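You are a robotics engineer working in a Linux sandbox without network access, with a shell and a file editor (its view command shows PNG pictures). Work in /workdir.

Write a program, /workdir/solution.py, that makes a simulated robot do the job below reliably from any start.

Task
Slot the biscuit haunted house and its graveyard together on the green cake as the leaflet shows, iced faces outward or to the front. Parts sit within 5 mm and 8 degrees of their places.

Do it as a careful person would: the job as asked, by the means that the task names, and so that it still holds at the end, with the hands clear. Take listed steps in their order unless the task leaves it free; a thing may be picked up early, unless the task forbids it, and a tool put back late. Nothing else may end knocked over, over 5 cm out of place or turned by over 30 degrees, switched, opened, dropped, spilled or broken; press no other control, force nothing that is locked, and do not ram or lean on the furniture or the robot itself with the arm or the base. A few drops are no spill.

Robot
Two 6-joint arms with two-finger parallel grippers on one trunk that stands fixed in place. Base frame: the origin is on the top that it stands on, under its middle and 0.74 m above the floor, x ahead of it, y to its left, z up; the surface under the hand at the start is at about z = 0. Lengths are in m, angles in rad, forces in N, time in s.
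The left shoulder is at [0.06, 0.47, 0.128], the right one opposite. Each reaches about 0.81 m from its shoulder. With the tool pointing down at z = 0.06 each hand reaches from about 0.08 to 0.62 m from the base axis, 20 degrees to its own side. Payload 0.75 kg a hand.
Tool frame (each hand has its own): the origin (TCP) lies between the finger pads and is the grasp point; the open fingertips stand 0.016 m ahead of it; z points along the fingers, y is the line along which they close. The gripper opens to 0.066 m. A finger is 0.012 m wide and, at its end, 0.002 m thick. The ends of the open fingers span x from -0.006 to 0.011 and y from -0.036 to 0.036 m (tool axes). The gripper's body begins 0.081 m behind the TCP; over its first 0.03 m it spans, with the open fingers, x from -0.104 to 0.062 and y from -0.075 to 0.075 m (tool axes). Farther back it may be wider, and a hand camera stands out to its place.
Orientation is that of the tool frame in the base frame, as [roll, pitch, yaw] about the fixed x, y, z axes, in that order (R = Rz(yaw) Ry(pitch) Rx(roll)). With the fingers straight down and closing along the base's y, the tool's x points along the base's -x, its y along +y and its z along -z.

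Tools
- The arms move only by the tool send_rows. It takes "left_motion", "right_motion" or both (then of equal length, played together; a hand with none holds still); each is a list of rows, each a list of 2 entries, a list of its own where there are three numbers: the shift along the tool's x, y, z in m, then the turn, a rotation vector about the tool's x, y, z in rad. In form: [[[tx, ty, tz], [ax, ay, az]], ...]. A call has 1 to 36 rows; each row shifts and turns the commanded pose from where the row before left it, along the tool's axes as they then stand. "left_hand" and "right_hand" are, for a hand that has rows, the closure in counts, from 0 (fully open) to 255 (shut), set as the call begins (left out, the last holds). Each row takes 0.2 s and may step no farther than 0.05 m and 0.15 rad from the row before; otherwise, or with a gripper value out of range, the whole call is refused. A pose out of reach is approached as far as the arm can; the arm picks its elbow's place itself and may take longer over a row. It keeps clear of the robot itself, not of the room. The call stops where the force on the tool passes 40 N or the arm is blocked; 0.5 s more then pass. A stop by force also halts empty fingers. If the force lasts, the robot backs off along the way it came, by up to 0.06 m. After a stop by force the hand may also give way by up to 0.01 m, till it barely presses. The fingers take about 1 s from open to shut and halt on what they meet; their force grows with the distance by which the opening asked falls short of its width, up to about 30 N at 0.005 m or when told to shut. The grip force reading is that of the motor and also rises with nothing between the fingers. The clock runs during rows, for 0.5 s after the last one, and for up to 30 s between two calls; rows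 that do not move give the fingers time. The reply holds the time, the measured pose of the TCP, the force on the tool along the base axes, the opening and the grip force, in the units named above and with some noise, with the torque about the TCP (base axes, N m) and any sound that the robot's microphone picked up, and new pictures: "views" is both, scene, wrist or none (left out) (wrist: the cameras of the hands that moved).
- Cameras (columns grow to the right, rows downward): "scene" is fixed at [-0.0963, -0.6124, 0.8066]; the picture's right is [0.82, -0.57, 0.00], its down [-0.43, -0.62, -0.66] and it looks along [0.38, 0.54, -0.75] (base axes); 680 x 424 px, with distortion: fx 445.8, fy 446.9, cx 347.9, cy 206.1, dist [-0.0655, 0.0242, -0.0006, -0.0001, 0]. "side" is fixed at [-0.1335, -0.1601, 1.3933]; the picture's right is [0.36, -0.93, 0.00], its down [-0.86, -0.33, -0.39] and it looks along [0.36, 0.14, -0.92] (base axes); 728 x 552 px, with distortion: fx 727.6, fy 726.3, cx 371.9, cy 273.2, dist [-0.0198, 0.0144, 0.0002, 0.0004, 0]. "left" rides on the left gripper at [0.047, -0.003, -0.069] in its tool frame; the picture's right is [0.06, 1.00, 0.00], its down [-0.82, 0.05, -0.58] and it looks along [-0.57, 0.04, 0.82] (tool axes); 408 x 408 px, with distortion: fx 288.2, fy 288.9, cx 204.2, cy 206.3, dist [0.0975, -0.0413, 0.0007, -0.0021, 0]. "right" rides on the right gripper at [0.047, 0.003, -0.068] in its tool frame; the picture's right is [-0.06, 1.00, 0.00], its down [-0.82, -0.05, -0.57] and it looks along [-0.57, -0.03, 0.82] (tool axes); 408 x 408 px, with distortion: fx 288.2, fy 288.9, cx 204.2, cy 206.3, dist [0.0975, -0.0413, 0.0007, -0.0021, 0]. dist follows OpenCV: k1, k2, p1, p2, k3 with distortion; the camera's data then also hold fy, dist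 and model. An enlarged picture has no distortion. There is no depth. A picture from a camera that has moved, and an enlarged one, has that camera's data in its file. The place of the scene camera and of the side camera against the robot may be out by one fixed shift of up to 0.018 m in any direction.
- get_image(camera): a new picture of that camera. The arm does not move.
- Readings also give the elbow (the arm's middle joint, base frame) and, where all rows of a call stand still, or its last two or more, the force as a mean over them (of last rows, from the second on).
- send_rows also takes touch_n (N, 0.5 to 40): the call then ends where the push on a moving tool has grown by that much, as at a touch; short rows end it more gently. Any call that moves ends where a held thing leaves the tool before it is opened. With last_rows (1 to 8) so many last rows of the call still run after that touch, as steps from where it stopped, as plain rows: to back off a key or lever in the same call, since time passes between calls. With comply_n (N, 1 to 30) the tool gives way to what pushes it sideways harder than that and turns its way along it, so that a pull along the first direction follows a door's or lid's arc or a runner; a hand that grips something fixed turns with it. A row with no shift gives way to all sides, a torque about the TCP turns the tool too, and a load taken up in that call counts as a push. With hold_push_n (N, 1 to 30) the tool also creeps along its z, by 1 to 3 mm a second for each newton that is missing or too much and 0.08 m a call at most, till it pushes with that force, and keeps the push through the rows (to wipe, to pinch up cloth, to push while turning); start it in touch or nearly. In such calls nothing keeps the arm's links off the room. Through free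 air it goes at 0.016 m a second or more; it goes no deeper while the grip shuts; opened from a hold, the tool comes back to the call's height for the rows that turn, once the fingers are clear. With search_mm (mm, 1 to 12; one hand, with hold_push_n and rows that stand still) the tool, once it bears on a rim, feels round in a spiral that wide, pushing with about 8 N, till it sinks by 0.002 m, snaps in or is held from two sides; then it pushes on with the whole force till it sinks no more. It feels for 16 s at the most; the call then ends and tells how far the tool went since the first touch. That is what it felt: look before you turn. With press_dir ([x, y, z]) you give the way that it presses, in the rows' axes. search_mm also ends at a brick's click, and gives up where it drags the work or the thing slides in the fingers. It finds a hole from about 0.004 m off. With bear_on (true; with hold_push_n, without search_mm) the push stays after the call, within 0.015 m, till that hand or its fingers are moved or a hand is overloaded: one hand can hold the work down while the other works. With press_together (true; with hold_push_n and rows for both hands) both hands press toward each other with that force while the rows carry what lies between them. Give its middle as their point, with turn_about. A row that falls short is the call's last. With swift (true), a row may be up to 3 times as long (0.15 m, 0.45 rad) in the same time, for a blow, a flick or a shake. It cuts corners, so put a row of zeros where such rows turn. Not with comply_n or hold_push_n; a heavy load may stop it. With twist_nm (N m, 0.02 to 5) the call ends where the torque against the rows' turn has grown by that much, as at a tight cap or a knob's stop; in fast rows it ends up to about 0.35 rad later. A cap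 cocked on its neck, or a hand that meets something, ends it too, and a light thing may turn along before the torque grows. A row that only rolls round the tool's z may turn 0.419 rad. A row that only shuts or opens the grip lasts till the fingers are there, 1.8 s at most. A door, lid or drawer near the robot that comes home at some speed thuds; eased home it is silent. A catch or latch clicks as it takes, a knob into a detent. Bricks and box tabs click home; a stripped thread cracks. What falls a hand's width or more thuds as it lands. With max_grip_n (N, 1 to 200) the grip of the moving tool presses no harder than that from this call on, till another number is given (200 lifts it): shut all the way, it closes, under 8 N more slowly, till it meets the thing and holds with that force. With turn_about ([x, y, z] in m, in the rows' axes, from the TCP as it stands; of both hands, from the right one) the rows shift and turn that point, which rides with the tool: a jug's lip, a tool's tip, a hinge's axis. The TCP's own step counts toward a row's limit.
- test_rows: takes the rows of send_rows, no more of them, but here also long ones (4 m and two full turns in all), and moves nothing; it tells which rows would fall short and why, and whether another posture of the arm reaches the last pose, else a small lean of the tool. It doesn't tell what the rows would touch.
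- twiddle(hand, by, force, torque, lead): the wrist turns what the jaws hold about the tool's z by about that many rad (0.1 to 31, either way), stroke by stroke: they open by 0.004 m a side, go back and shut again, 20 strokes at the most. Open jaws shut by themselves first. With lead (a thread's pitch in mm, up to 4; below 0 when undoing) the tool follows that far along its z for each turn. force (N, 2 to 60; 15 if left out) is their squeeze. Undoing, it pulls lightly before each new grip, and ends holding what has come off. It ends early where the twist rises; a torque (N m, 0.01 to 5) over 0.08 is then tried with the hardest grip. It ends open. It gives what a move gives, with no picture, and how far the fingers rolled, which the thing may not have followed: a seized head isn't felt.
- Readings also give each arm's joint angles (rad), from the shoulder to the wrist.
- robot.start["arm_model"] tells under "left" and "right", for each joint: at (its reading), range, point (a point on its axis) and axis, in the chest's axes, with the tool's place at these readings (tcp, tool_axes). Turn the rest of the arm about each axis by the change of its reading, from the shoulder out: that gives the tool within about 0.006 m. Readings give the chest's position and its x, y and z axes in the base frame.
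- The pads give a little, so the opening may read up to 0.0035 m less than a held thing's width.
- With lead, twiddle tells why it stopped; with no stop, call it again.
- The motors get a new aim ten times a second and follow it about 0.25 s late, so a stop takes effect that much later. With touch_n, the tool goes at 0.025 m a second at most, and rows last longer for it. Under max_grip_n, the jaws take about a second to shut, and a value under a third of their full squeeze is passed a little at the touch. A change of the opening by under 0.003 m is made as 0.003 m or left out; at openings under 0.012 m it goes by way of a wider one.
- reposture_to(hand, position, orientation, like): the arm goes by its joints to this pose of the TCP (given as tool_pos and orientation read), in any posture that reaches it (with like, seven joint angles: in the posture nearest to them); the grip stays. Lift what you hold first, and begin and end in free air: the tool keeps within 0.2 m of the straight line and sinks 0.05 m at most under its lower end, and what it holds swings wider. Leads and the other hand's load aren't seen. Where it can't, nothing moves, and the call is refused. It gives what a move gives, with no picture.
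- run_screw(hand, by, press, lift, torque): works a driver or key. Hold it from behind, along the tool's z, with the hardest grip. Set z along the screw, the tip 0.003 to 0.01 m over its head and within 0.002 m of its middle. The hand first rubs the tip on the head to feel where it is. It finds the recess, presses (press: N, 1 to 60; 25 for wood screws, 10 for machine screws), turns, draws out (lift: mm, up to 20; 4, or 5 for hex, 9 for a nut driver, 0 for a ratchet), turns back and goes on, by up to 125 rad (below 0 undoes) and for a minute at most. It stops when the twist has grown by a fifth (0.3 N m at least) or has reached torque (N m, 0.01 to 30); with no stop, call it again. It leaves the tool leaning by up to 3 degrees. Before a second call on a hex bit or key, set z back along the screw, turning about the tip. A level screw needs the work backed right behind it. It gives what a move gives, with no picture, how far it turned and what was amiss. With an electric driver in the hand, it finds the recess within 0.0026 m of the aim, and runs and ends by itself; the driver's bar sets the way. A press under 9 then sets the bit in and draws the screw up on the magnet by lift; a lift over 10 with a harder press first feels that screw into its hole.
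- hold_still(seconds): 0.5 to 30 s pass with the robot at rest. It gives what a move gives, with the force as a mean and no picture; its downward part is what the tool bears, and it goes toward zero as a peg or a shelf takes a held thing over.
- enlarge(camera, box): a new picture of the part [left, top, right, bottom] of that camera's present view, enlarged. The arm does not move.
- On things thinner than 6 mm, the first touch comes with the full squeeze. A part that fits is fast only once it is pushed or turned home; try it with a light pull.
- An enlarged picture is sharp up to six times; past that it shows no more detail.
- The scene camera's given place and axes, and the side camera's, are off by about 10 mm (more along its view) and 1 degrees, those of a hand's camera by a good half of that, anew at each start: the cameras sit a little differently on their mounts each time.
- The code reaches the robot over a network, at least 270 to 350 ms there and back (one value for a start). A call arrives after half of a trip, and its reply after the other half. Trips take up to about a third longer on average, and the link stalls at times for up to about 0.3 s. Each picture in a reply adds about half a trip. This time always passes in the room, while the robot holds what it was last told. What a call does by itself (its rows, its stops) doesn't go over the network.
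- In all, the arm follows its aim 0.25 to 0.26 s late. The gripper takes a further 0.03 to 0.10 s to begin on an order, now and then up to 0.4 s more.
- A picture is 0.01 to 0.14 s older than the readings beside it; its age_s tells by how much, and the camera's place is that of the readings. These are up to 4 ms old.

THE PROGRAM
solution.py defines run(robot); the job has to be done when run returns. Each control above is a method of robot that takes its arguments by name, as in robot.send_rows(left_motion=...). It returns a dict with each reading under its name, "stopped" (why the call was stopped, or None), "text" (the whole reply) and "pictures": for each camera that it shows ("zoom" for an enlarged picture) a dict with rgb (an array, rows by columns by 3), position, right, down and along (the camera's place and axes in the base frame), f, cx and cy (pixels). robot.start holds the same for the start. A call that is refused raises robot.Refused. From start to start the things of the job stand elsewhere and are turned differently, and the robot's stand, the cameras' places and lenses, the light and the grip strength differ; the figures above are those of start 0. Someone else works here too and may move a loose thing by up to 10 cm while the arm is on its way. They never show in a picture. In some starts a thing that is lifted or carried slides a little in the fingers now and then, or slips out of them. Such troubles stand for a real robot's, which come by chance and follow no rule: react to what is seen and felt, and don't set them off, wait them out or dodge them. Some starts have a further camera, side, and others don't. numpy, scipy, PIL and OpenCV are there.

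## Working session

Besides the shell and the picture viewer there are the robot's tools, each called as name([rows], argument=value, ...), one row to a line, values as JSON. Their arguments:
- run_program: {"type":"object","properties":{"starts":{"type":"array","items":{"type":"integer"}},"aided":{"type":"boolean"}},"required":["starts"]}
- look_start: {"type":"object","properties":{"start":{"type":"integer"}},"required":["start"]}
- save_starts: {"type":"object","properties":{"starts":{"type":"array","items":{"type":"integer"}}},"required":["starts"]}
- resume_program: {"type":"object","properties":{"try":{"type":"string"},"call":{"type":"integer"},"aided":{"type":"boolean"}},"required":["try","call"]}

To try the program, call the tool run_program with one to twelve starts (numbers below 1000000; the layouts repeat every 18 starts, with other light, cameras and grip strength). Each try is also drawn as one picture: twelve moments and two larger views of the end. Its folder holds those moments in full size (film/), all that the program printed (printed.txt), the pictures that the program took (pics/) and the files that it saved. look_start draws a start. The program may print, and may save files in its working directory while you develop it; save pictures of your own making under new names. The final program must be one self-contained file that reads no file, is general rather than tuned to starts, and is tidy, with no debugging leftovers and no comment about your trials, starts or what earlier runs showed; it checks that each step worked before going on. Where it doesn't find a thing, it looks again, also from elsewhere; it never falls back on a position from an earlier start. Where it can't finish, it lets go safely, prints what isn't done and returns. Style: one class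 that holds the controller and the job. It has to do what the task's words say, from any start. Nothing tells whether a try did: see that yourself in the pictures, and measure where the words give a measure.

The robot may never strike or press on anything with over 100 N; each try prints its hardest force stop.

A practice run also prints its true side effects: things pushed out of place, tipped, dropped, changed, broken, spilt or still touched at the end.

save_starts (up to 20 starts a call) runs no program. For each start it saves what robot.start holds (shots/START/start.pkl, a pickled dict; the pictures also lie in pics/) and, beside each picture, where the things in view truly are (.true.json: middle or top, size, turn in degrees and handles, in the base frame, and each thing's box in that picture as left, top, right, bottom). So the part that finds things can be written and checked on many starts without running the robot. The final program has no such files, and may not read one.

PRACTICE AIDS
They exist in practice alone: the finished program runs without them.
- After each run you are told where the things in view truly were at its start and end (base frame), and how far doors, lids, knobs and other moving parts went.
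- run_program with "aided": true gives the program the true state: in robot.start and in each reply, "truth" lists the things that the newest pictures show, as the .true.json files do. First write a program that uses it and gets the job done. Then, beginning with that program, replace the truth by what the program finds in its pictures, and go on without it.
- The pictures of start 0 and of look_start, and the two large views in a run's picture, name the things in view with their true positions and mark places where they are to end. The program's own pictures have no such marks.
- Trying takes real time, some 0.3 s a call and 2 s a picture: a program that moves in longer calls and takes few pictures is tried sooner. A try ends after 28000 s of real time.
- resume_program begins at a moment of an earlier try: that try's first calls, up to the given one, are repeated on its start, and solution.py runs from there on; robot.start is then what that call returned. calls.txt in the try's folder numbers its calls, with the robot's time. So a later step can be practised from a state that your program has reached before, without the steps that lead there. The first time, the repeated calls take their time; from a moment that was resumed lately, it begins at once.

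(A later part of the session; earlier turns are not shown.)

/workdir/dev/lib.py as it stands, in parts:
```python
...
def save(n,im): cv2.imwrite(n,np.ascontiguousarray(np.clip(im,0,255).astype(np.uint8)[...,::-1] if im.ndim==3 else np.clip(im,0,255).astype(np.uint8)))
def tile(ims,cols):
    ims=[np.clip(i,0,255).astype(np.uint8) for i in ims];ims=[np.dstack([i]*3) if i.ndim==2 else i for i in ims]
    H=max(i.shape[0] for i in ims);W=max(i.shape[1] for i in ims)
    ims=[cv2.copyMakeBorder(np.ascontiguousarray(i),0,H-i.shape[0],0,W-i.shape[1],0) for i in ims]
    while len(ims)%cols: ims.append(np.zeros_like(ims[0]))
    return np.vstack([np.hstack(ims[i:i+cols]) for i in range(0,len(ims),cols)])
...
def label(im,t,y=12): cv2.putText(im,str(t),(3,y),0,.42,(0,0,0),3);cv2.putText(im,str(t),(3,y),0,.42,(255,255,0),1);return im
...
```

```bash
cd /workdir/dev/src; cat n_look* p_job*
```

```text
    # ------------------------------------------------------------ looking

    def look(self, arm, around=None):
        """A picture from the hand's camera, enlarged round some points if they are given, with
        the camera's true pose."""
        box = None
        if around is not None:
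            arm.lens.pose = self.tool(arm) @ self.mount(arm)
            pixels, width = project(arm.lens, around), arm.lens.rgb.shape[1]
            finest = width * arm.lens.focal[0] / (2500 * length(around.mean(axis=0) - arm.lens.pose[:3, 3]))
            half = max(np.ptp(pixels, axis=0).max() + 40, finest) / 2
            if half < 0.42 * width:
                middle = np.clip((pixels.min(axis=0) + pixels.max(axis=0)) / 2, half, width - half)
                box = [int(v) for v in (*(middle - half), *(middle + half))]
        if box:
            view = make_view(self.robot.enlarge(camera=arm.name, box=box)["pictures"]["zoom"])
        else:
            view = make_view(self.robot.get_image(camera=arm.name)["pictures"][arm.name])
        arm.joints = joints_for(shifted(view.pose @ invert(arm.mount), -arm.shoulder))
        view.arm, view.joints, view.pose = arm, arm.joints, self.tool(arm) @ self.mount(arm)
        view.vague = finger_solids(self.tool(arm), arm.gap) + self.body(self.other(arm))
        return view

    def vantage(self, arm, points, solids, normal=None, near=0.15, far=0.34, steep=(12, 70), unlike=()):
        """Joint angles, best first, from which the hand's camera sees the first of some sets of
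        points, and if it can the others; it faces them along their normal."""
        count, focus = 3000, np.vstack(points).mean(axis=0)
        rise, heading = self.random.uniform(*steep, count) * DEG, self.random.uniform(-math.pi, math.pi, count)
        distance = self.random.uniform(near, far, count)
        R = about(Z, heading) @ about(Y, 90 * DEG + rise) @ about(Z, self.random.uniform(-math.pi, math.pi, count))
        sight = R[..., 2]
        cameras = pose(focus - distance[:, None] * sight, R @ about(X, -14 * DEG))
        tools = cameras @ invert(self.mount(arm))
        cost = 0.6 * (distance / 0.2) ** 2
        if normal is not None:
            cost += short_of(abs(sight @ normal), 0.75, 0.22)
        for eye in unlike:
            cost += short_of(length(cameras[:, :3, 3] - eye), 0.15, 0.06)
        q = self.joints(arm, tools)
        cost += length((q - arm.joints) * JOINT_TRAVEL)
        cost[spare_travel(q) < 0.1] = np.inf
        cost[np.argsort(cost)[500:]] = np.inf
        cost = self.strain(arm, [tools], cost, WIDE_OPEN, solids, 11 * MM)
        best = np.argsort(cost)[:min(120, np.isfinite(cost).sum())]
        for k, group in enumerate(points):
            local = apply(invert(cameras[best]), group)
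            x, y = local[..., 0] / local[..., 2], local[..., 1] / local[..., 2]
            seen = (abs(x) < 0.66) & (abs(y) < 0.66) & ((y < -0.2) | (abs(x) < 0.33))
            seen &= ~hidden(solids, np.repeat(cameras[best, :3, 3], len(group), axis=0),
                            np.tile(group, (len(best), 1)), -0.7 * MM).reshape(seen.shape)
            cost[best] += (2.5 if k else 7) * (1 - seen.mean(axis=1))
        best = best[np.argsort(cost[best])]
        self.note("vantage", arm.name, len(best), cost[best[:1]], distance[best[:1]], rise[best[:1]] / DEG, heading[best[:1]] / DEG)
        return q[best]

    def go_and_face(self, arm, points, solids=(), **options):
        """Takes the arm to where its camera sees the points."""
        solids = self.surroundings() + list(solids)
        choices = self.vantage(arm, points, solids, **options)
        if not len(choices):
            raise RuntimeError(f"the {arm.name} camera cannot get a view")
        self.set_fingers(arm, WIDE_OPEN)
        self.travel(arm, choices[0], make_room=not self.other(arm).load)

    def in_view(self):
        """All solids of the job that may hide one another."""
        return self.things() + [(arm.load.shape, self.where(arm.load)) for arm in self.arms if arm.load]

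    def true_up(self, view):
        """Corrects a picture's pose by the cake's edges in it."""
        T, solids = self.cake, self.in_view()[1:]
        edges = visible_edges(view, [(CAKE, T)], T, solids)
        fit = refine([(view, edges)], T, [1.2 * MM] * 3 + [0.003] * 3, (5, 4, 3, 2, 2))
        self.note("true up", view.arm.name, round(fit.support, 2), fit.count, untwist(invert(T) @ fit.pose) * 1e3)
        view.pose = T @ invert(fit.pose) @ view.pose
        return view

    def fit_part(self, part, views, T, spread, pivot=(0, 0, 0)):
        """Fits a part's pose to pictures. It may differ from T by about the spread: mm along and
        degrees about the part's own axes, at the pivot."""
        spread = np.array(spread) * np.repeat([MM, DEG], 3)
        others = [solid for solid in self.things(part)]
        frame = T @ pose(pivot)

        def sights(F):
            solid = (part.shape, F @ pose(-np.asarray(pivot)))
            return [(view, visible_edges(view, [solid], F, others + [solid])) for view in views]

        starts = [frame]
        if spread[:3].max() > 1.6 * MM:
            turns = np.vstack([np.zeros(3), self.random.normal(0, 1, (24, 3))]) * spread[3:]
            steps = [(frame[:3, k] * 1.3 * MM, int(2 * spread[k] / (1.3 * MM))) for k in range(3)]
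            starts.append(search(sights(frame), [frame @ pose(R=turn(v)) for v in turns], grid(*steps), 1.6))
        fits = []
        for F in starts:
            F = refine(sights(F), F, spread, (5, 4, 3), frame).pose
            fits.append(refine(sights(F), F, spread, (3, 2, 2), frame))
        fit = max(fits, key=lambda fit: fit.support)
        self.note("fit", part.kind, [round(f.support, 2) for f in fits], fit.count, untwist(invert(frame) @ fit.pose) * np.repeat([1e3, 1 / DEG], 3))
        fit.pose = fit.pose @ pose(-np.asarray(pivot))
        self.keep("fit", views, part.kind, T, fit.pose, others)
        return fit

    # ------------------------------------------------------------ calibrating

    def calibrate(self):
        """Fits both arms' errors and the cake's pose to all sightings of the cake."""
        spread = np.r_[ARM_SPREAD, ARM_SPREAD, 0.1, 0.1, 0.002, 0.3]
        for _ in range(6):
            known = np.r_[self.left.errors, self.right.errors, 0, 0, self.cake[2, 3] - CAKE_TOP, 0]
            H, g = np.diag(spread ** -2.0), known / spread ** 2
            for seen in self.sightings:
                arm = seen.arm
                camera = self.tool(arm, seen.joints) @ self.mount(arm)
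                miss = untwist(invert(self.cake @ seen.camera) @ camera)
                to_camera = np.kron(np.eye(2), camera[:3, :3].T)
                J, first = np.zeros((6, 34)), 0 if arm is self.left else 15
                J[:, first:first + 6] = to_camera @ jacobian(seen.joints + arm.errors[:6], self.mount(arm)[:3, 3])
                J[:, first + 6:first + 12] = np.eye(6)
                J[:, first + 12:first + 15] = to_camera[:, :3]
                J[:, 30:33] = -to_camera[:, :3]
                J[:, 33] = -to_camera @ np.r_[np.cross(Z, camera[:3, 3] - self.cake[:3, 3]), Z]
                seen.misfit = math.sqrt(miss @ seen.weight @ miss / 6)
                weight = seen.weight / math.hypot(1, seen.misfit / 2)
                H, g = H + J.T @ weight @ J, g + J.T @ weight @ miss
            step = -np.linalg.solve(H, g)
            self.left.errors, self.right.errors = self.left.errors + step[:15], self.right.errors + step[15:30]
            self.cake = flat_pose(*(self.cake[:3, 3] + step[30:33]), yaw_of(self.cake) + step[33])

    def add_sighting(self, view, fit):
        """Keeps where a picture puts its camera relative to the cake, and how surely."""
        camera = invert(fit.pose) @ view.pose
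        R, p = camera[:3, :3], camera[:3, 3]
        to_cake = np.block([[R, np.cross(np.eye(3), p) @ R], [np.zeros((3, 3)), R]])
        covariance = 3 * np.linalg.inv(to_cake.T @ fit.information @ to_cake) + np.diag(VIEW_SPREAD ** 2)
        if not self.sightings:
            self.cake = flat_pose(*fit.pose[:2, 3], CAKE_TOP, yaw_of(fit.pose))
        self.sightings.append(Record(arm=view.arm, joints=view.joints, camera=camera, weight=np.linalg.inv(covariance)))
        self.calibrate()

    def rough_cake(self, view):
        """Where the green patch in a picture puts the cake, or None."""
        mask, ground = from_above(view, (greenness(view.rgb) > 0.22).astype(np.float32), CAKE_TOP)
        cover, T = match_slab(mask, ground, CAKE, np.arange(-30, 31, 3) * DEG)
        return T if cover > 0.25 else None

    def find_cake(self, view, near):
        """Fits the cake to a hand's picture, though the camera's pose is only roughly known."""
        poses = [near @ turned_at(CAKE_MIDDLE, flat_pose(0, 0, z, yaw))
                 for yaw in np.arange(-15, 16, 2.5) * DEG for z in (-0.02, 0, 0.02)]
        green = Record(**vars(view))
        green.tones = np.clip(greenness(view.rgb), 0, 0.4)
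        T = search([(green, visible_edges(view, [(CAKE, near)], near))], poses,
                   grid((4 * MM * X, 15), (4 * MM * Y, 15)), 2.5)
        for reaches in ((9, 7, 5, 4, 3, 2), (3, 2, 2)):
            fit = refine([(view, visible_edges(view, [(CAKE, T)], T, self.in_view()[1:]))], T, [0.02] * 3 + [0.1] * 3, reaches)
            T = fit.pose
        self.note("cake", view.arm.name, round(fit.support, 2), fit.count, untwist(invert(near) @ fit.pose) * 1e3)
        return fit if fit.support > 0.6 and fit.count > 120 else None

    def cake_view(self, arm, tried):
        """A posture that shows the cake from well above all things, unlike those tried."""
        count, target = 4000, apply(self.cake, CAKE_MIDDLE)
        rise, heading, roll = self.random.uniform((40, -90, -180), (85, 90, 180), (count, 3)).T * DEG
        R = about(Z, heading) @ about(Y, 90 * DEG + rise) @ about(Z, roll)
        tools = pose(target - self.random.uniform(0.27, 0.34, (count, 1)) * R[..., 2], R) @ invert(self.mount(arm))
        q, hand = self.joints(arm, tools), apply(tools, hand_balls(WIDE_OPEN)[:, :3])
        low, high = hand.min(axis=1), hand.max(axis=1)
        q = q[(spare_travel(q) > 0.15) & (abs(q[:, 3]) < 1.3) & (low[:, 2] > 0.21) & (low[:, 0] > 0.1)
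              & (high[:, 0] < target[0] + 0.07) & (arm.side * tools[:, 1, 3] > -0.1)]
        q = q[self.room(arm, q, self.surroundings() + self.body(self.other(arm))) >= 0.02]
        weights = np.array([3, 2, 2, 1.5, 1.5, 0.7])
        if not tried:
            return q[np.argmin(length((q - np.median(q, axis=0)) * weights))]
        return q[np.argmax(length((q[:, None] - np.array(tried)) * weights).min(axis=1))]

    def learn_arms(self):
        """Finds the cake and looks at it from many postures, till both arms are calibrated."""
        self.cake = self.rough_cake(make_view(self.robot.start["pictures"]["scene"]))
        if self.cake is None:
            self.cake = flat_pose(0.36, 0.1, CAKE_TOP, 0)
        for arm in self.arms:
            self.park(arm)
        for arm in self.arms:
            tried, seen = [], 0
            while seen < 7:
                if len(tried) == 16:
                    raise RuntimeError("the cake is not to be seen")
                tried.append(self.cake_view(arm, tried))
                self.travel(arm, tried[-1])
                view = self.look(arm)
                near = self.cake if seen else self.rough_cake(view)
                fit = self.find_cake(view, near) if near is not None else None
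                if fit:
                    self.add_sighting(view, fit)
                    seen += 1
            self.note("errors", arm.errors * 1e3, self.cake[:3, 3] * 1e3, yaw_of(self.cake) / DEG, np.array([s.misfit for s in self.sightings]))
            self.park(arm)

    # ------------------------------------------------------------ finding things

    def rack_members(self, side, T):
        return [(RACK, T)] + [(part.shape, T @ part.seat) for part in self.parts if part.rack == side]

    def fit_rack(self, side, view, T, shift, yaw):
        """Fits a rack with its parts to a picture, within this shift and yaw of T; whether it was there."""
        def sights(T):
            members = self.rack_members(side, T)
            return [(view, visible_edges(view, members, T, members))]

        step = 4 * MM if shift > 0.02 else 1.5 * MM
        poses = [T @ turned_at(RACK.middle, spin(Z, a)) for a in np.arange(-yaw, yaw + 1e-6, step / 0.12)]
        start = T
        T = search(sights(T), poses, grid((step * X, int(shift / step)), (step * Y, int(shift / step))), 2.5)
        for reaches in ((7, 5, 4, 3), (3, 2, 2)):
            fit = refine(sights(T), T, (0.01, 0.01, 0.5 * MM, 0.001, 0.001, 0.1), reaches)
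            T = flat_pose(*fit.pose[:2, 3], 0, yaw_of(fit.pose))
        self.note("rack", side, round(fit.support, 2), fit.count, untwist(invert(start) @ T) * 1e3)
        self.keep("rack", [view], side, start, T, self.rack_members(side, T))
        if fit.support < 0.5:
            return False
        self.racks[side] = T
        for part in self.parts:
            if part.rack == side:
                part.pose = T @ part.seat
        return True

    def find_rack(self, arm):
        """Looks for the rack on an arm's side of the cake."""
        zone, eyes = RACK_ZONES[arm.name], []
        near = self.racks.get(arm.name, self.cake @ pose(zone.middle * (1, 1, 0) - RACK.middle * (1, 1, 0) - CAKE_TOP * Z))
        for _ in range(4):
            points = apply(near, RACK.middle + grid((0.06 * X, 2), (0.06 * Y, 2)) + 0.16 * Z)
            self.go_and_face(arm, [points - 0.12 * Z], near=0.3, far=0.38, steep=(50, 75), unlike=eyes)
            view = self.look(arm)
            if self.fit_rack(arm.name, view, near, 0.11, 30 * DEG):
                return
            eyes.append(view.pose[:3, 3])
        raise RuntimeError(f"the {arm.name} rack is not to be seen")

    # ------------------------------------------------------------ planning

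    def opening(self, part):
        return 50 * MM if part.shape.round else 22 * MM

    def goals(self, place):
        """The poses that a place stands for, moved along with the parts that carry it."""
        carriers = [part for part in self.parts if part.kind in place.on]
        goals = [self.cake @ T for T in place.poses]
        if not carriers:
            return goals
        seat = place.poses[0][2, 3] * Y + 0.03 * Y
        meant = np.array([apply(self.cake @ part.place.poses[0], seat) for part in carriers])
        found = np.array([apply(part.pose, seat) for part in carriers])
        yaw = 0.0
        if len(carriers) == 2:
            yaw = np.cross(unit(meant[1] - meant[0]), unit(found[1] - found[0]))[2]
        motion = pose((found - meant).mean(axis=0)) @ turned_at(meant.mean(axis=0), spin(Z, yaw))
        return [motion @ T for T in goals]

    def above(self, place, goal, lift):
        """A part's pose on its way down; it is skewed till shortly before it engages."""
        skew = place.skew * (lift > place.mouth + 6 * MM)
        return pose(goal[:3, 3] + lift * Z, about(Z, skew) @ goal[:3, :3])

    def taking_cost(self, arm, part, grips, cost):
        T, out = part.pose @ grips, way_out(part.shape, grips)
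        stages = [T, drawn_back(T, out), drawn_back(T, out / 2), shifted(T, 0.05 * Z)]
        return self.strain(arm, stages, cost + leverage(part.shape, part.pose, grips), self.opening(part),
                           self.surroundings(part))

    def putting_cost(self, arm, part, place, goal, grips, cost, least=2 * MM):
        T, out = goal @ grips, way_out(part.shape, grips)
        stages = [T, drawn_back(T, out), drawn_back(T, out / 2)]
        stages += [self.above(place, goal, lift) @ grips for lift in np.linspace(place.clear, place.mouth + 8 * MM, 3)]
        return self.strain(arm, stages, cost + leverage(part.shape, goal, grips), self.opening(part),
                           self.surroundings(part), least)

    def plan_handover(self, part, giver, first, first_cost, second, second_cost):
        """The best grips for both hands, and a pose of the part at which both can hold it."""
        taker, gap, best = self.other(giver), self.opening(part), Record(cost=np.inf)
        a, b = [self.random.permutation(np.argsort(cost)[:min(1500, np.isfinite(cost).sum())])[:250]
                for cost in (first_cost, second_cost)]
        a, b = [index.ravel() for index in np.meshgrid(a, b)]
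        cosine = (first[a, :3, 2] * second[b, :3, 2]).sum(axis=1)
        cost = first_cost[a] + second_cost[b] + short_of(cosine, -0.5, 0.5)
        order = np.argsort(np.where(cosine < 0.4, cost, np.inf))[:min(6000, (cosine < 0.4).sum())]
        a, b, cost = a[order], b[order], cost[order]
        room = room_of(moved_balls(invert(first[a]) @ second[b], hand_balls(gap)), hand_solids(HERE, gap), 0.015)
        cost = np.where(room > 4 * MM, cost + short_of(room, 12 * MM, 5 * MM), np.inf)
        solids, count = self.surroundings(part), 300
        for k in np.argsort(cost)[:min(12, np.isfinite(cost).sum())]:
            if cost[k] > best.cost:
                break
            A, B = first[a[k]], second[b[k]]
            down = unit(A[:3, 2] + B[:3, 2])
            across = unit(A[:3, 2] - B[:3, 2]) * -giver.side
            level = pose(R=np.array([np.cross(across, -down), across, -down])) @ pose(-part.shape.centre)
            yaw, roll = self.random.uniform(-1, 1, (2, count)) * [[1.2], [0.7]]
            T = pose(self.random.uniform((0.16, -0.15, 0.1), (0.38, 0.15, 0.3), (count, 3))) @ spin(Z, yaw) @ spin(X, roll) @ level
            total = cost[k] + (leverage(part.shape, T, A) + leverage(part.shape, T, B)) / 2 + 3 * T[:, 2, 3]
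            total[room_of(moved_balls(T, part.shape.balls), solids) < 0.03] = np.inf
            for arm, G in ((giver, A), (taker, B)):
                total = self.strain(arm, [T @ G, drawn_back(T @ G, way_out(part.shape, G))], total, gap, solids, 12 * MM)
            for n in np.argsort(total)[:4]:
                body = self.body(giver, self.joints(giver, T[n] @ A), gap)
                if total[n] < best.cost and self.room(taker, self.joints(taker, T[n] @ B)[None], body, gap)[0] > 4 * MM:
                    best = Record(cost=total[n], arm=giver, grip=A, meeting=T[n], second=B)
        best.cost += HANDOVER_COST
        return best

    def plan(self, part, place):
        """The cheapest way to take a part to a place: an arm and its grip, and either the goal, or
        a meeting with the other hand and that hand's grip."""
        grips, quality = random_grips(part.shape, self.random)
        holder = self.holder(part)
        if holder:
            firsts = [(holder, holder.grip[None], np.zeros(1))]
        else:
            firsts = [(arm, grips, self.taking_cost(arm, part, grips, quality)) for arm in self.arms]
        firsts = [first for first in firsts if np.isfinite(first[2]).any()]
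        best, goals = Record(cost=np.inf), self.goals(place)
        for arm, first, cost in firsts:
            for k, goal in enumerate(goals):
                total = self.putting_cost(arm, part, place, goal, first, cost, 0 if holder else 2 * MM)
                if total.min() < best.cost:
                    best = Record(cost=total.min(), arm=arm, grip=first[total.argmin()], meeting=None, goal=k)
        self.note("direct", part.kind, best.cost, [(f[0].name, np.isfinite(f[2]).sum()) for f in firsts])
        for arm, first, cost in firsts:
            if best.cost > cost.min() + HANDOVER_COST + 3:
                last = np.min([self.putting_cost(self.other(arm), part, place, goal, grips, quality) for goal in goals], axis=0)
                best = min(best, self.plan_handover(part, arm, first, cost, grips, last), key=lambda plan: plan.cost)
        if not np.isfinite(best.cost):
            raise RuntimeError("no grip takes it there")
        self.note("plan", part.kind, best.arm.name, best.cost, "handover" if best.meeting is not None else "", apply(best.grip, PINCH) * 1e3, best.grip[:3, 2])
        return best
```

```bash
cd /workdir/dev; cat src/q_steps* dbg.py x5.py; cat lib.py show.py
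```

```text
    # ------------------------------------------------------------ handling a part

    def outline_points(self, part, T):
        return apply(T, part.shape.balls[:, :3])

    def holds(self, arm, part):
        """Whether the fingers' gap fits the part."""
        return 18 * MM < arm.gap < 34 * MM if part.shape.round else 1.5 * MM < arm.gap < 9 * MM

    def check_grip(self, arm, views, spread):
        """Measures how the part lies in the fingers; gives how far that was off (mm)."""
        part, tool = arm.load, self.tool(arm)
        before = tool @ invert(arm.grip)
        fit = self.fit_part(part, views, before, spread, apply(arm.grip, PINCH))
        if fit.support < 0.4 or fit.count < 25:
            raise RuntimeError("it is not to be seen in the fingers")
        arm.grip = invert(fit.pose) @ tool
        return length(self.outline_points(part, fit.pose) - self.outline_points(part, before)).max() / MM

    def pinch(self, arm, part, grip):
        """Goes in from the drawn-back pose and shuts the fingers lightly on the part."""
        at = self.where(part)
        goal, start = at @ grip, drawn_back(at @ grip, way_out(part.shape, grip))
        self.settle(arm, start, pose(PINCH), (3, 2, 4, 25, 25, 25), 3)
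        arm.way_back = start
        self.slide(arm, goal)
        self.settle(arm, goal, pose(PINCH), (1.3, 0.6, 1.3, 15, 20, 15), 6)
        grip = invert(at) @ self.tool(arm)
        self.set_fingers(arm, 0, GRIP_FORCE)
        self.note("pinched", part.kind, arm.gap * 1e3)
        if not self.holds(arm, part):
            raise RuntimeError("the fingers did not close on it")
        grip[2, 3] *= part.shape.round
        return grip

    def let_go(self, arm):
        """Opens the fingers and draws them off the part."""
        part = arm.load
        part.pose, arm.way_back = self.where(part), drawn_back(self.tool(arm), way_out(part.shape, arm.grip))
        arm.load = None
        self.set_fingers(arm, self.opening(part))
        self.go_back(arm)

    def go_back(self, arm):
        goal, arm.way_back = arm.way_back, None
        self.slide(arm, goal)

    def take(self, arm, part, grip):
        """Picks a part up, after a last look from close by."""
        self.set_fingers(arm, self.opening(part))
        self.travel(arm, self.joints(arm, drawn_back(part.pose @ grip, way_out(part.shape, grip))))
        view, before = self.look(arm), part.pose
        if part.rack and not self.fit_rack(part.rack, view, self.racks[part.rack], 9 * MM, 2.5 * DEG):
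            self.find_rack(self.left if part.rack == "left" else self.right)
            raise RuntimeError("its rack has moved")
        spread = (2, 2, 2, 4, 4, 4) if part.shape.round else (0.7, 0.5, 1.5, 3, 1, 0.5)
        fit = self.fit_part(part, [view], part.pose, spread)
        if fit.support < 0.3:
            raise RuntimeError("it is not where it was")
        part.pose = fit.pose
        arm.grip, arm.load, part.rack = self.pinch(arm, part, grip), part, None
        T = self.tool(arm)
        arm.way_back = None
        self.slide(arm, shifted(T, 20 * MM * Z), step=6 * MM)
        self.slide(arm, shifted(T, 50 * MM * Z))

    def hand_over(self, giver, meeting, grip):
        """Passes the load to the other hand, which takes it with this grip."""
        part, taker = giver.load, self.other(giver)
        self.travel(giver, self.joints(giver, meeting @ giver.grip))
        points = self.outline_points(part, self.where(part))
        self.go_and_face(taker, [points], self.loaded_body(giver), normal=meeting[:3, 2], steep=(0, 60))
        self.check_grip(giver, [self.look(taker, points)], (4, 4, 1.2, 2, 2, 5))
        goal, gap = self.where(part) @ grip, self.opening(part)
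        if not np.isfinite(self.strain(taker, [goal[None]], [0], gap, self.body(giver, gap=gap), 0)[0]):
            raise RuntimeError("the hands would meet")
        self.set_fingers(taker, gap)
        self.travel(taker, self.joints(taker, drawn_back(goal, way_out(part.shape, grip))), make_room=False)
        self.check_grip(giver, [self.look(taker)], (0.7, 0.7, 1.5, 2, 2, 0.5))
        taker.grip = self.pinch(taker, part, grip)
        taker.load, taker.way_back = part, None
        self.let_go(giver)

    def post_watcher(self, arm, place, goal):
        """Takes the free hand to where it sees the load go into its place."""
        part = arm.load
        mouth = self.above(place, goal, place.mouth + 3 * MM)
        tools = [self.tool(arm), mouth @ arm.grip, goal @ arm.grip]
        tools.append(drawn_back(tools[-1], way_out(part.shape, arm.grip)))
        solids = [(part.shape, mouth)] + [s for T in tools for s in self.body(arm, self.joints(arm, T), self.opening(part))]
        edges = apply(self.cake, CAKE.edges[:, :3])
        nearby = edges[np.argsort(length(edges - goal[:3, 3]))[:120:6]] + 2 * MM * Z
        faces = [self.outline_points(part, T) for T in (mouth, self.where(part))]
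        self.go_and_face(self.other(arm), [faces[0], nearby, faces[1]], solids, normal=None if part.shape.round else goal[:3, 2])
        return np.vstack([faces[0], nearby])

    def both_views(self, arm, around):
        return [self.true_up(self.look(self.other(arm), around)), self.true_up(self.look(arm))]

    def put(self, arm, place, choice):
        """Lowers the load into its place, lets go, and checks that it sits there."""
        part, watcher = arm.load, self.other(arm)
        goal = self.goals(place)[choice]

        def at(lift):
            return self.above(place, goal, lift) @ arm.grip

        self.travel(arm, self.joints(arm, at(place.clear)))
        around = self.post_watcher(arm, place, goal)
        view = self.true_up(self.look(watcher, np.vstack([around, self.outline_points(part, self.where(part))])))
        if self.check_grip(arm, [view], (4, 4, 1.2, 2, 2, 5)) > 3:
            if not np.isfinite(self.putting_cost(arm, part, place, goal, arm.grip[None], [0], 0)[0]):
                raise RuntimeError("it has shifted in the fingers")
        arm.way_back = at(place.clear)
        self.settle(arm, at(place.clear), invert(arm.grip), (2, 4, 2, 20, 20, 20), 3)
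        self.slide(arm, at(place.mouth + 8 * MM))
        for _ in range(3):
            for _ in range(3):
                self.slide(arm, at(place.mouth + 3 * MM), step=5 * MM)
                views = self.both_views(arm, around)
                for carrier in self.parts:
                    if carrier.kind in place.on:
                        carrier.pose = self.fit_part(carrier, views, carrier.pose, (0.5, 0.3, 0.5, 1, 0.5, 0.2)).pose
                goal = self.goals(place)[choice]
                if self.check_grip(arm, views, (2, 2, 1.2, 2, 2, 2)) < 3:
                    break
            self.settle(arm, at(place.mouth + 2 * MM), invert(arm.grip), (0.4, 0.9, 0.4, 10, 8, 8))
            self.slide(arm, at(place.mouth - 6 * MM), step=3 * MM)
            self.note("entered", untwist(invert(goal) @ self.where(part)) * 1e3)
            self.check_grip(arm, self.both_views(arm, around), (1.5, 3, 1.2, 2, 2, 3))
            self.note("found", untwist(invert(goal) @ self.where(part)) * 1e3)
            if self.where(part)[2, 3] - goal[2, 3] < place.mouth - 3.5 * MM:
                break
        else:
            raise RuntimeError("it does not go in")
        self.slide(arm, at(1 * MM), step=5 * MM)
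        self.settle(arm, at(1 * MM), invert(arm.grip), (1.2, 1.0, 1.2, 15, 20, 15), 4)
        self.let_go(arm)
        fit = self.fit_part(part, self.both_views(arm, around), goal, (1.5, 3, 1.2, 3, 2, 3))
        off, askew = apart(fit.pose, goal, part.shape.centre)
        self.note("PLACED", part.kind, fit.support, untwist(invert(goal) @ fit.pose) * np.repeat([1e3, 1 / DEG], 3))
        part.pose = fit.pose
        if fit.support < 0.4 or off > 3.5 * MM or (askew > 5 * DEG and not part.shape.round):
            raise RuntimeError("it does not sit right")
        part.place = place

    # ------------------------------------------------------------ the job

    def recover(self):
        """After trouble: notes what has left the fingers, and backs out of tight spots."""
        for arm in self.arms:
            if arm.load and not self.holds(arm, arm.load):
                arm.load.pose, arm.load = None, None
            if arm.way_back is not None:
                if not arm.load:
                    self.set_fingers(arm, max(arm.gap, 22 * MM))
                self.go_back(arm)

    def fill(self, place):
        """Brings a part of the right kind to a place; whether that worked."""
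        part = None
        for _ in range(6):
            try:
                self.recover()
                if part is None or part.rack:
                    part = self.choose(place)
                if part.pose is None:
                    raise RuntimeError("lost")
                plan = self.plan(part, place)
                if not self.holder(part):
                    self.take(plan.arm, part, plan.grip)
                if plan.meeting is not None:
                    self.hand_over(plan.arm, plan.meeting, plan.second)
                    plan = self.plan(part, place)
                if plan.meeting is None:
                    self.put(plan.arm, place, plan.goal)
                    return True
            except RuntimeError as trouble:
                print(f"{place.kind}: {trouble}")
                self.note("TROUBLE", place.kind, trouble)
        return False

    def choose(self, place):
        spare = [part for part in self.parts if part.kind == place.kind and not part.place]
        return spare[self.random.integers(len(spare))]

    def build(self, places=LEAFLET):
        self.learn_arms()
        for arm in self.arms:
            self.find_rack(arm)
        for place in places:
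            if not self.fill(place):
                break
        for arm in self.arms:
            self.park(arm)


# ======== development only
import pickle, traceback, time, os
np.set_printoptions(precision=2, suppress=True, linewidth=220)
_LOG = open('log.txt', 'w'); _KEEP = open('keep.pkl', 'wb'); _T0 = time.time()
def _note(self, *a):
    print(getattr(self, 'calls', 0), *[round(float(x), 3) if isinstance(x, (float, np.floating)) else x for x in a], file=_LOG, flush=True)
Builder.note = _note
class Spy:
    def __init__(s, robot):
        s.r = robot; s.start = robot.start; s.Refused = robot.Refused; s.n = 0; s.last = dict(robot.start); s.b = None; s.pics = 0; s.t = 0
    def __getattr__(s, name):
        def call(**k):
            t = time.time(); r = getattr(s.r, name)(**k); s.t += time.time() - t; s.n += 1; s.last.update(r)
            if r.get('pictures'): s.pics += 1
            if s.b is not None:
                s.b.calls = s.n
                odd = [l for l in r['text'].split('\n') if any(w in l.lower() for w in ('sound', 'heard', 'blocked', 'leant', 'thud', 'crack', 'left the')) and 'none' not in l.lower()]
                if odd: s.b.note('TEXT', odd)
            return r
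        return call
_IDS = {id(v): k for k, v in SHAPES.items()}; _IDS[id(CAKE)] = 'cake'; _IDS[id(RACK)] = 'rack'
for _k, _v in enumerate(FINGER_BLOCKS + HAND_BLOCKS + UPPER_BLOCKS + FOREARM_BLOCKS): _IDS[id(_v)] = _k
def _named(solids): return [(_IDS[id(s)], T) for s, T in solids]
def _keep(self, tag, views, name, prior, result, others):
    V = []
    for v in views:
        d = {a: b for a, b in vars(v).items() if a in ('pose', 'focal', 'centre', 'dist')}
        d.update(jpg=cv2.imencode('.png', v.rgb.astype(np.uint8))[1], vague=_named(v.vague), arm=getattr(getattr(v, 'arm', None), 'name', '')); V.append(d)
    pickle.dump(dict(tag=tag, call=getattr(self, 'calls', 0), views=V, name=name, prior=prior, result=result, others=_named(others), cake=self.cake), _KEEP); _KEEP.flush()
Builder.keep = _keep
def make(robot):
    spy = Spy(robot); b = Builder(spy); spy.b = b; return b
def things(robot):
    t = robot.start['truth']; return t['things'] if isinstance(t, dict) else t
def finish(b):
    print('calls', b.robot.n, 'pics', b.robot.pics, 'robot s', round(b.robot.t), 'all s', round(time.time() - _T0), 'cpu', round(time.process_time()))
def run(robot):
    b = make(robot)
    try: b.build(LEAFLET[:5])
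    except Exception: traceback.print_exc(file=_LOG); print(traceback.format_exc()[-600:])
    finish(b)
"""loads the program's sections for offline work"""
import glob,os
_d=os.path.dirname(os.path.abspath(__file__))
open('/tmp/all_src.py','w').write(''.join(open(_f).read() for _f in sorted(glob.glob(_d+'/src/*.py'))))
exec(compile(open('/tmp/all_src.py').read(),'/tmp/all_src.py','exec'))
import pickle,json,sys,time
np.set_printoptions(precision=2,suppress=True,linewidth=170)
def save(n,im): cv2.imwrite(n,np.ascontiguousarray(np.clip(im,0,255).astype(np.uint8)[...,::-1] if im.ndim==3 else np.clip(im,0,255).astype(np.uint8)))
def tile(ims,cols):
    ims=[np.clip(i,0,255).astype(np.uint8) for i in ims];ims=[np.dstack([i]*3) if i.ndim==2 else i for i in ims]
    H=max(i.shape[0] for i in ims);W=max(i.shape[1] for i in ims)
    ims=[cv2.copyMakeBorder(np.ascontiguousarray(i),0,H-i.shape[0],0,W-i.shape[1],0) for i in ims]
    while len(ims)%cols: ims.append(np.zeros_like(ims[0]))
    return np.vstack([np.hstack(ims[i:i+cols]) for i in range(0,len(ims),cols)])
def draw(view,P,k=1,col=(255,0,255),im=None,r=10):
    if im is None: im=cv2.resize(np.clip(view.rgb,0,255).astype(np.uint8),None,fx=k,fy=k,interpolation=cv2.INTER_CUBIC)
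    if len(P):
      for u in project(view,np.asarray(P)):
        if np.abs(u).max()<3000: cv2.circle(im,(int(((u[0]+.5)*k-.5)*16),int(((u[1]+.5)*k-.5)*16)),r,col,-1,cv2.LINE_AA,4)
    return im
def label(im,t,y=12): cv2.putText(im,str(t),(3,y),0,.42,(0,0,0),3);cv2.putText(im,str(t),(3,y),0,.42,(255,255,0),1);return im
def rectify(view,T,ur,vr,res=.25,g=10,z=0):
    """picture on the plane z of the frame T (mm)"""
    u=np.arange(ur[0],ur[1],res);v=np.arange(vr[1],vr[0],-res)
    P=np.stack([*np.meshgrid(u,v),np.full((len(v),len(u)),float(z))],-1)*MM
    im=np.clip(cv2.remap(view.rgb,project(view,apply(T,P)).astype(np.float32),None,cv2.INTER_CUBIC),0,255).astype(np.uint8)
    if g:
        ov=im.copy()
        for k in np.arange(np.ceil(ur[0]/g),ur[1]/g):
            x=int(round((k*g-ur[0])/res));cv2.line(ov,(x,0),(x,len(v)),(0,255,255) if k%5 else (255,255,0),1)
        for k in np.arange(np.ceil(vr[0]/g),vr[1]/g):
            y=int(round((vr[1]-k*g)/res));cv2.line(ov,(0,y),(len(u),y),(0,255,255) if k%5 else (255,255,0),1)
        im=cv2.addWeighted(im,.75,ov,.25,0)
        for k in np.arange(np.ceil(ur[0]/g),ur[1]/g): cv2.putText(im,str(int(k*g)),(int((k*g-ur[0])/res)-8,10),0,.33,(255,255,255),1)
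        for k in np.arange(np.ceil(vr[0]/g),vr[1]/g): cv2.putText(im,str(int(k*g)),(0,int((vr[1]-k*g)/res)+4),0,.33,(255,255,255),1)
    return im
_BY={**SHAPES,'cake':CAKE,'rack':RACK,**dict(enumerate(FINGER_BLOCKS+HAND_BLOCKS+UPPER_BLOCKS+FOREARM_BLOCKS))}
def kept(run):
    out=[]
    with open(glob.glob(f'/workdir/runs/{run}*/keep.pkl')[0],'rb') as f:
        while True:
            try: d=pickle.load(f)
            except Exception: break
            if 'view' in d: d['view'].rgb=d['view'].rgb.astype(np.float32)
            out.append(d)
    return out
def opened(d):
    V=[]
    for v in d['views']:
        v=Record(**v);v.rgb=cv2.imdecode(v.jpg,1).astype(np.float32);v.vague=[(_BY[n],T) for n,T in v.vague];V.append(v)
    return V,[(_BY[n],T) for n,T in d['others']]
def shown(d,k=1,prior=False):
    V,others=opened(d);ims=[]
    for v in V:
        if d['tag']=='rack': e=visible_edges(v,others,HERE,others);im=draw(v,e[0],k,r=7)
        else:
            s=(SHAPES[d['name']],d['result']);im=None
            im=draw(v,visible_edges(v,[(CAKE,d['cake'])],HERE,others[1:]+[s])[0],k,(0,255,255),r=5*k)
            if prior: im=draw(v,visible_edges(v,[(s[0],d['prior'])],HERE,others)[0],k,(255,255,0),im,r=5*k)
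            im=draw(v,visible_edges(v,[s],HERE,others+[s])[0],k,im=im,r=6*k)
        ims.append(label(im,f"{d['call']} {d['name']} {v.arm}"))
    return ims
# show.py run first last [scale] [cols] [name]
from lib import *
a=sys.argv;k=int(a[4]) if len(a)>4 else 1;cols=int(a[5]) if len(a)>5 else 4
ims=[im for d in kept(a[1]) if int(a[2])<=d['call']<=int(a[3]) and (len(a)<7 or a[6] in d['name']) for im in shown(d,k,k>1)]
print(len(ims));save('/tmp/a.png',tile(ims[:20],cols))
```

```bash
cd /workdir; cat runs/015_start13/log.txt | cut -c1-220 | sed -n '30,120p'; ls runs/015_start13 runs/015_start13/pics runs/015_start13/film; sed -n '55,115p' runs/015_start13/calls.txt | cut -c1-200
```

```text
41 cake right 0.97 412 [ 0.2   0.64  0.46 -1.07  1.74 -0.73]
41 travel right 2 [ 1.25  0.17  1.61 -0.8   0.61 -1.61] [309.09  27.95 244.16]
45 cake right 0.98 375 [ 0.65  0.21  0.39 -1.97  2.45 -0.15]
45 errors [ 18.81   4.55  -3.42 -63.69   6.35 -24.73  -0.24   3.1    1.65  -3.35  -2.96  -2.27   0.14   3.47   0.32] [379.24 194.8   21.95] 0.148 [0.59 0.59 1.18 0.85 0.83 0.49 0.97 0.57 0.77 0.7  0.38 0.54 0.58 0.67]
45 travel right 2 [ 0.5  -0.47  1.94 -0.07  1.44  0.54] [ 300. -360.  260.]
47 vantage left 120 [8.45] [0.3] [57.52] [48.54]
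47 travel left 2 [-0.38 -0.43  1.91  0.13  1.68 -1.  ] [281.66 418.6  257.93]
49 rack left 0.93 1175 [-19.64  23.88  -0.45   0.     0.   123.88]
49 vantage right 120 [8.5] [0.3] [54.14] [53.7]
49 travel right 2 [ 0.3  -0.4   2.01  0.53  1.4   0.09] [ 282.84 -300.04  238.61]
51 rack right 0.89 903 [-6.03 24.68 -0.45  0.    0.   -1.6 ]
51 direct plain gable 0.932 [('left', np.int64(154)), ('right', np.int64(951))]
51 plan plain gable left 0.932  [-10.14 119.01   0.  ] [ 0.96 -0.28  0.  ]
52 travel left 2 [-0.74  0.8   1.08 -1.59  0.75  1.68] [ 449.09 -104.91  145.52]
55 rack right 0.85 188 [-1.31  1.91  0.    0.    0.    1.32]
55 fit plain gable [np.float64(0.91)] 71 [-0.5   0.2   0.69 -0.19 -0.52  0.29]
55 settled left 0 [ -2.5   -1.2   -3.53   7.52 -12.52   3.28]
56 settled left 0 [-0.98 -0.42 -0.42  3.87 -6.58  3.54]
57 pinched plain gable 3.0
59 travel left 3 [-0.12  0.23  1.96 -1.52  1.27  2.08] [429.18 217.11 177.16]
60 vantage right 120 [6.69] [0.26] [14.26] [13.99]
60 travel right 2 [ 1.49  0.76  1.38 -1.84  1.05 -1.88] [261.17 139.17 137.44]
63 true up right 0.78 108 [-0.47 -0.01 -0.06 -0.17 -0.2  -0.26]
63 fit plain gable [np.float64(0.92), np.float64(0.92)] 264 [ 2.42  0.61 -0.98 -0.04  0.01  0.04]
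64 settled left 1 [-1.21  0.26 -0.68  3.71  5.09 -3.21]
67 true up right 0.83 95 [-0.19  0.17 -0.16  0.99 -1.85 -0.51]
68 true up left 0.0 0 [0. 0. 0. 0. 0. 0.]
68 fit plain gable [np.float64(0.83), np.float64(0.83)] 301 [-0.07 -0.5  -0.02  0.28 -0.12  0.03]
72 settled left 4 [-0.39 -0.34  0.45 -2.59 -4.85  0.41]
73 entered [-0.42 10.2  -0.32  2.7   0.35  0.53]
74 true up right 0.87 72 [ 0.1   0.2  -0.32  0.92 -2.46 -1.99]
75 true up left 0.0 0 [0. 0. 0. 0. 0. 0.]
75 fit plain gable [np.float64(0.75), np.float64(0.75)] 273 [-0.07  0.14  0.01  0.33  0.02 -0.08]
75 found [-0.79 10.53 -0.54  9.33  1.26 -0.93]
76 settled left 0 [-0.3  -0.35  0.61 -3.08 -3.18 -1.35]
79 true up right 0.81 71 [ 0.42  0.22 -0.34  0.27 -1.21 -0.25]
80 true up left 0.0 0 [0. 0. 0. 0. 0. 0.]
80 fit plain gable [np.float64(0.37), np.float64(0.46)] 342 [ 0.99 -2.42 -0.05 -5.71 -0.35 -1.8 ]
80 PLACED plain gable 0.462 [ 0.99 -2.42 -0.05 -5.71 -0.35 -1.8 ]
80 TROUBLE plain gable it does not sit right
80 direct plain gable 0.369 [('left', np.int64(1361)), ('right', np.int64(127))]
80 plan plain gable left 0.369  [ -2.2  121.53   0.  ] [ 0.21 -0.98  0.  ]
80 travel left 3 [-0.47  0.36  1.24 -0.31  1.53 -2.12] [447.07 207.43 181.01]
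83 fit plain gable [np.float64(0.27)] 142 [-0.09 -0.01 -0.2  -0.28  0.07  0.12]
83 TROUBLE plain gable it is not where it was
83 direct plain gable 0.308 [('left', np.int64(1494)), ('right', np.int64(92))]
83 plan plain gable left 0.308  [ -3.59 120.84   0.  ] [ 0.74 -0.67  0.  ]
83 travel left 3 [-0.19  0.23  1.71 -0.96  1.22 -1.56] [444.73 234.78 157.11]
85 fit plain gable [np.float64(0.35)] 114 [-0.04  0.02  0.73 -0.66  0.11  0.03]
85 settled left 0 [ 1.32 -0.03 -0.89 -7.69  1.48 -8.93]
87 settled left 1 [ 1.11 -0.09 -0.59  1.19  0.56  3.96]
88 pinched plain gable 0.0
88 TROUBLE plain gable the fingers did not close on it
90 direct plain gable 0.353 [('left', np.int64(1348)), ('right', np.int64(95))]
90 plan plain gable left 0.353  [  0.27 117.93   0.  ] [ 0.78 -0.63  0.  ]
90 travel left 2 [-0.18  0.24  1.71 -1.02  1.23  1.6 ] [446.16 230.48 161.34]
93 fit plain gable [np.float64(0.31)] 61 [-0.01  0.    0.07 -0.03 -0.93 -0.  ]
93 settled left 0 [ 1.8  -0.74  1.41 22.61  3.87  8.06]
95 settled left 1 [ 1.15 -0.1   0.54  0.98  5.11 -3.67]
96 pinched plain gable 0.0
96 TROUBLE plain gable the fingers did not close on it
98 direct plain gable 0.326 [('left', np.int64(1347)), ('right', np.int64(117))]
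98 plan plain gable left 0.326  [ -1.68 119.56   0.  ] [ 0.79 -0.62  0.  ]
98 travel left 2 [-0.17  0.25  1.71 -1.04  1.25  1.63] [446.82 231.21 160.92]
100 fit plain gable [np.float64(0.4)] 57 [ 0.06 -0.03 -0.87  0.8  -0.81 -0.07]
100 settled left 0 [ 0.48 -1.51  0.37  4.29  2.   15.33]
102 settled left 1 [ 1.    0.18  0.73  0.87  4.26 -3.2 ]
103 pinched plain gable 0.0
103 TROUBLE plain gable the fingers did not close on it
105 direct plain gable 0.327 [('left', np.int64(1405)), ('right', np.int64(127))]
105 plan plain gable left 0.327  [ -2.08 120.77   0.  ] [ 0.64 -0.77  0.  ]
105 travel left 2 [-0.24  0.25  1.6  -0.8   1.27 -1.69] [446.4  230.18 164.45]
108 fit plain gable [np.float64(0.36)] 118 [ 0.11 -0.05  1.72 -0.84  0.56 -0.08]
108 settled left 0 [  0.06  -0.45   0.21  -6.7   -0.73 -18.58]
111 settled left 2 [-0.2   0.45  0.05 -8.13 -1.29 -2.95]
112 pinched plain gable 0.0
112 TROUBLE plain gable the fingers did not close on it
Traceback (most recent call last):
  File "solution.py", line 1544, in run
    try: b.build(LEAFLET[:5])
         ~~~~~~~^^^^^^^^^^^^^
  File "solution.py", line 1503, in build
    self.park(arm)
    ~~~~~~~~~^^^^^
  File "solution.py", line 970, in park
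    self.travel(arm, self.joints(arm, T), make_room=False)
    ~~~~~~~~~~~^^^^^^^^^^^^^^^^^^^^^^^^^^^^^^^^^^^^^^^^^^^
  File "solution.py", line 957, in travel
    raise RuntimeError(f"the {arm.name} arm has no free way")
RuntimeError: the left arm has no free way
runs/015_start13:
calls.txt
film
film.png
keep.pkl
log.txt
pics
printed.txt
solution.py

runs/015_start13/film:
00_0s.png
01_25s.png
02_48s.png
03_76s.png
04_97s.png
05_132s.png
06_159s.png
07_196s.png
08_242s.png
09_288s.png
10_341s.png
11_388s.png

runs/015_start13/pics:
000_left.json
000_left.png
000_right.json
000_right.png
000_scene.json
000_scene.png
000_side.json
000_side.png
006_left.json
006_left.png
011_left.json
011_left.png
015_left.json
015_left.png
018_left.json
018_left.png
024_left.json
024_left.png
028_left.json
028_left.png
034_left.json
034_left.png
041_right.json
041_right.png
047_right.json
047_right.png
050_right.json
050_right.png
054_right.json
054_right.png
057_right.json
057_right.png
061_right.json
061_right.png
066_right.json
066_right.png
071_left.json
071_left.png
073_right.json
073_right.png
078_left.json
078_left.png
088_zoom.json
088_zoom.png
093_zoom.json
093_zoom.png
094_left.json
094_left.png
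101_zoom.json
101_zoom.png
102_left.json
102_left.png
106_zoom.json
106_zoom.png
107_left.json
107_left.png
111_left.json
111_left.png
113_left.json
113_left.png
123_left.json
123_left.png
130_left.json
130_left.png
139_left.json
139_left.png
55 239.8 s get_image
56 242.4 s send_rows
57 245.1 s send_rows
58 247.8 s send_rows
59 250.3 s send_rows
60 257.4 s send_rows
61 265.7 s send_rows
62 270.9 s send_rows
63 271.4 s enlarge
64 273.4 s send_rows
65 275.5 s send_rows
66 277.5 s send_rows
67 277.8 s enlarge
68 278.4 s get_image
69 280.4 s send_rows
70 282.0 s send_rows
71 283.7 s send_rows
72 285.3 s send_rows
73 287.9 s send_rows
74 288.2 s enlarge
75 288.7 s get_image
76 291.3 s send_rows
77 293.1 s send_rows
78 295.8 s send_rows
79 296.1 s enlarge
80 296.6 s get_image
81 305.5 s send_rows
82 311.5 s send_rows
83 311.8 s get_image
84 317.2 s send_rows
85 317.6 s get_image
86 320.4 s send_rows
87 322.0 s send_rows
88 324.9 s send_rows
89 326.9 s send_rows
90 329.4 s send_rows
91 338.0 s send_rows
92 340.7 s send_rows
93 341.0 s get_image
94 343.9 s send_rows
95 345.5 s send_rows
96 347.9 s send_rows
97 349.9 s send_rows
98 352.6 s send_rows
99 355.0 s send_rows
100 355.3 s get_image
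101 358.0 s send_rows
102 359.6 s send_rows
103 362.1 s send_rows
104 364.1 s send_rows
105 366.6 s send_rows
106 375.2 s send_rows
107 378.2 s send_rows
108 378.6 s get_image
109 381.4 s send_rows
110 383.1 s send_rows
111 384.7 s send_rows
112 387.4 s send_rows
```

```bash
cd /workdir/dev; python - <<'E'
from lib import *
ims=[]
for n in ['078_left','088_zoom','093_zoom','094_left','101_zoom','102_left','106_zoom','107_left','111_left','113_left','123_left','139_left']:
    im=cv2.imread(f'/workdir/runs/015_start13/pics/{n}.png')[...,::-1].copy()
    ims.append(label(im,n))
save('/tmp/a.png',tile(ims,4))
E
```

```text
(no output)
```

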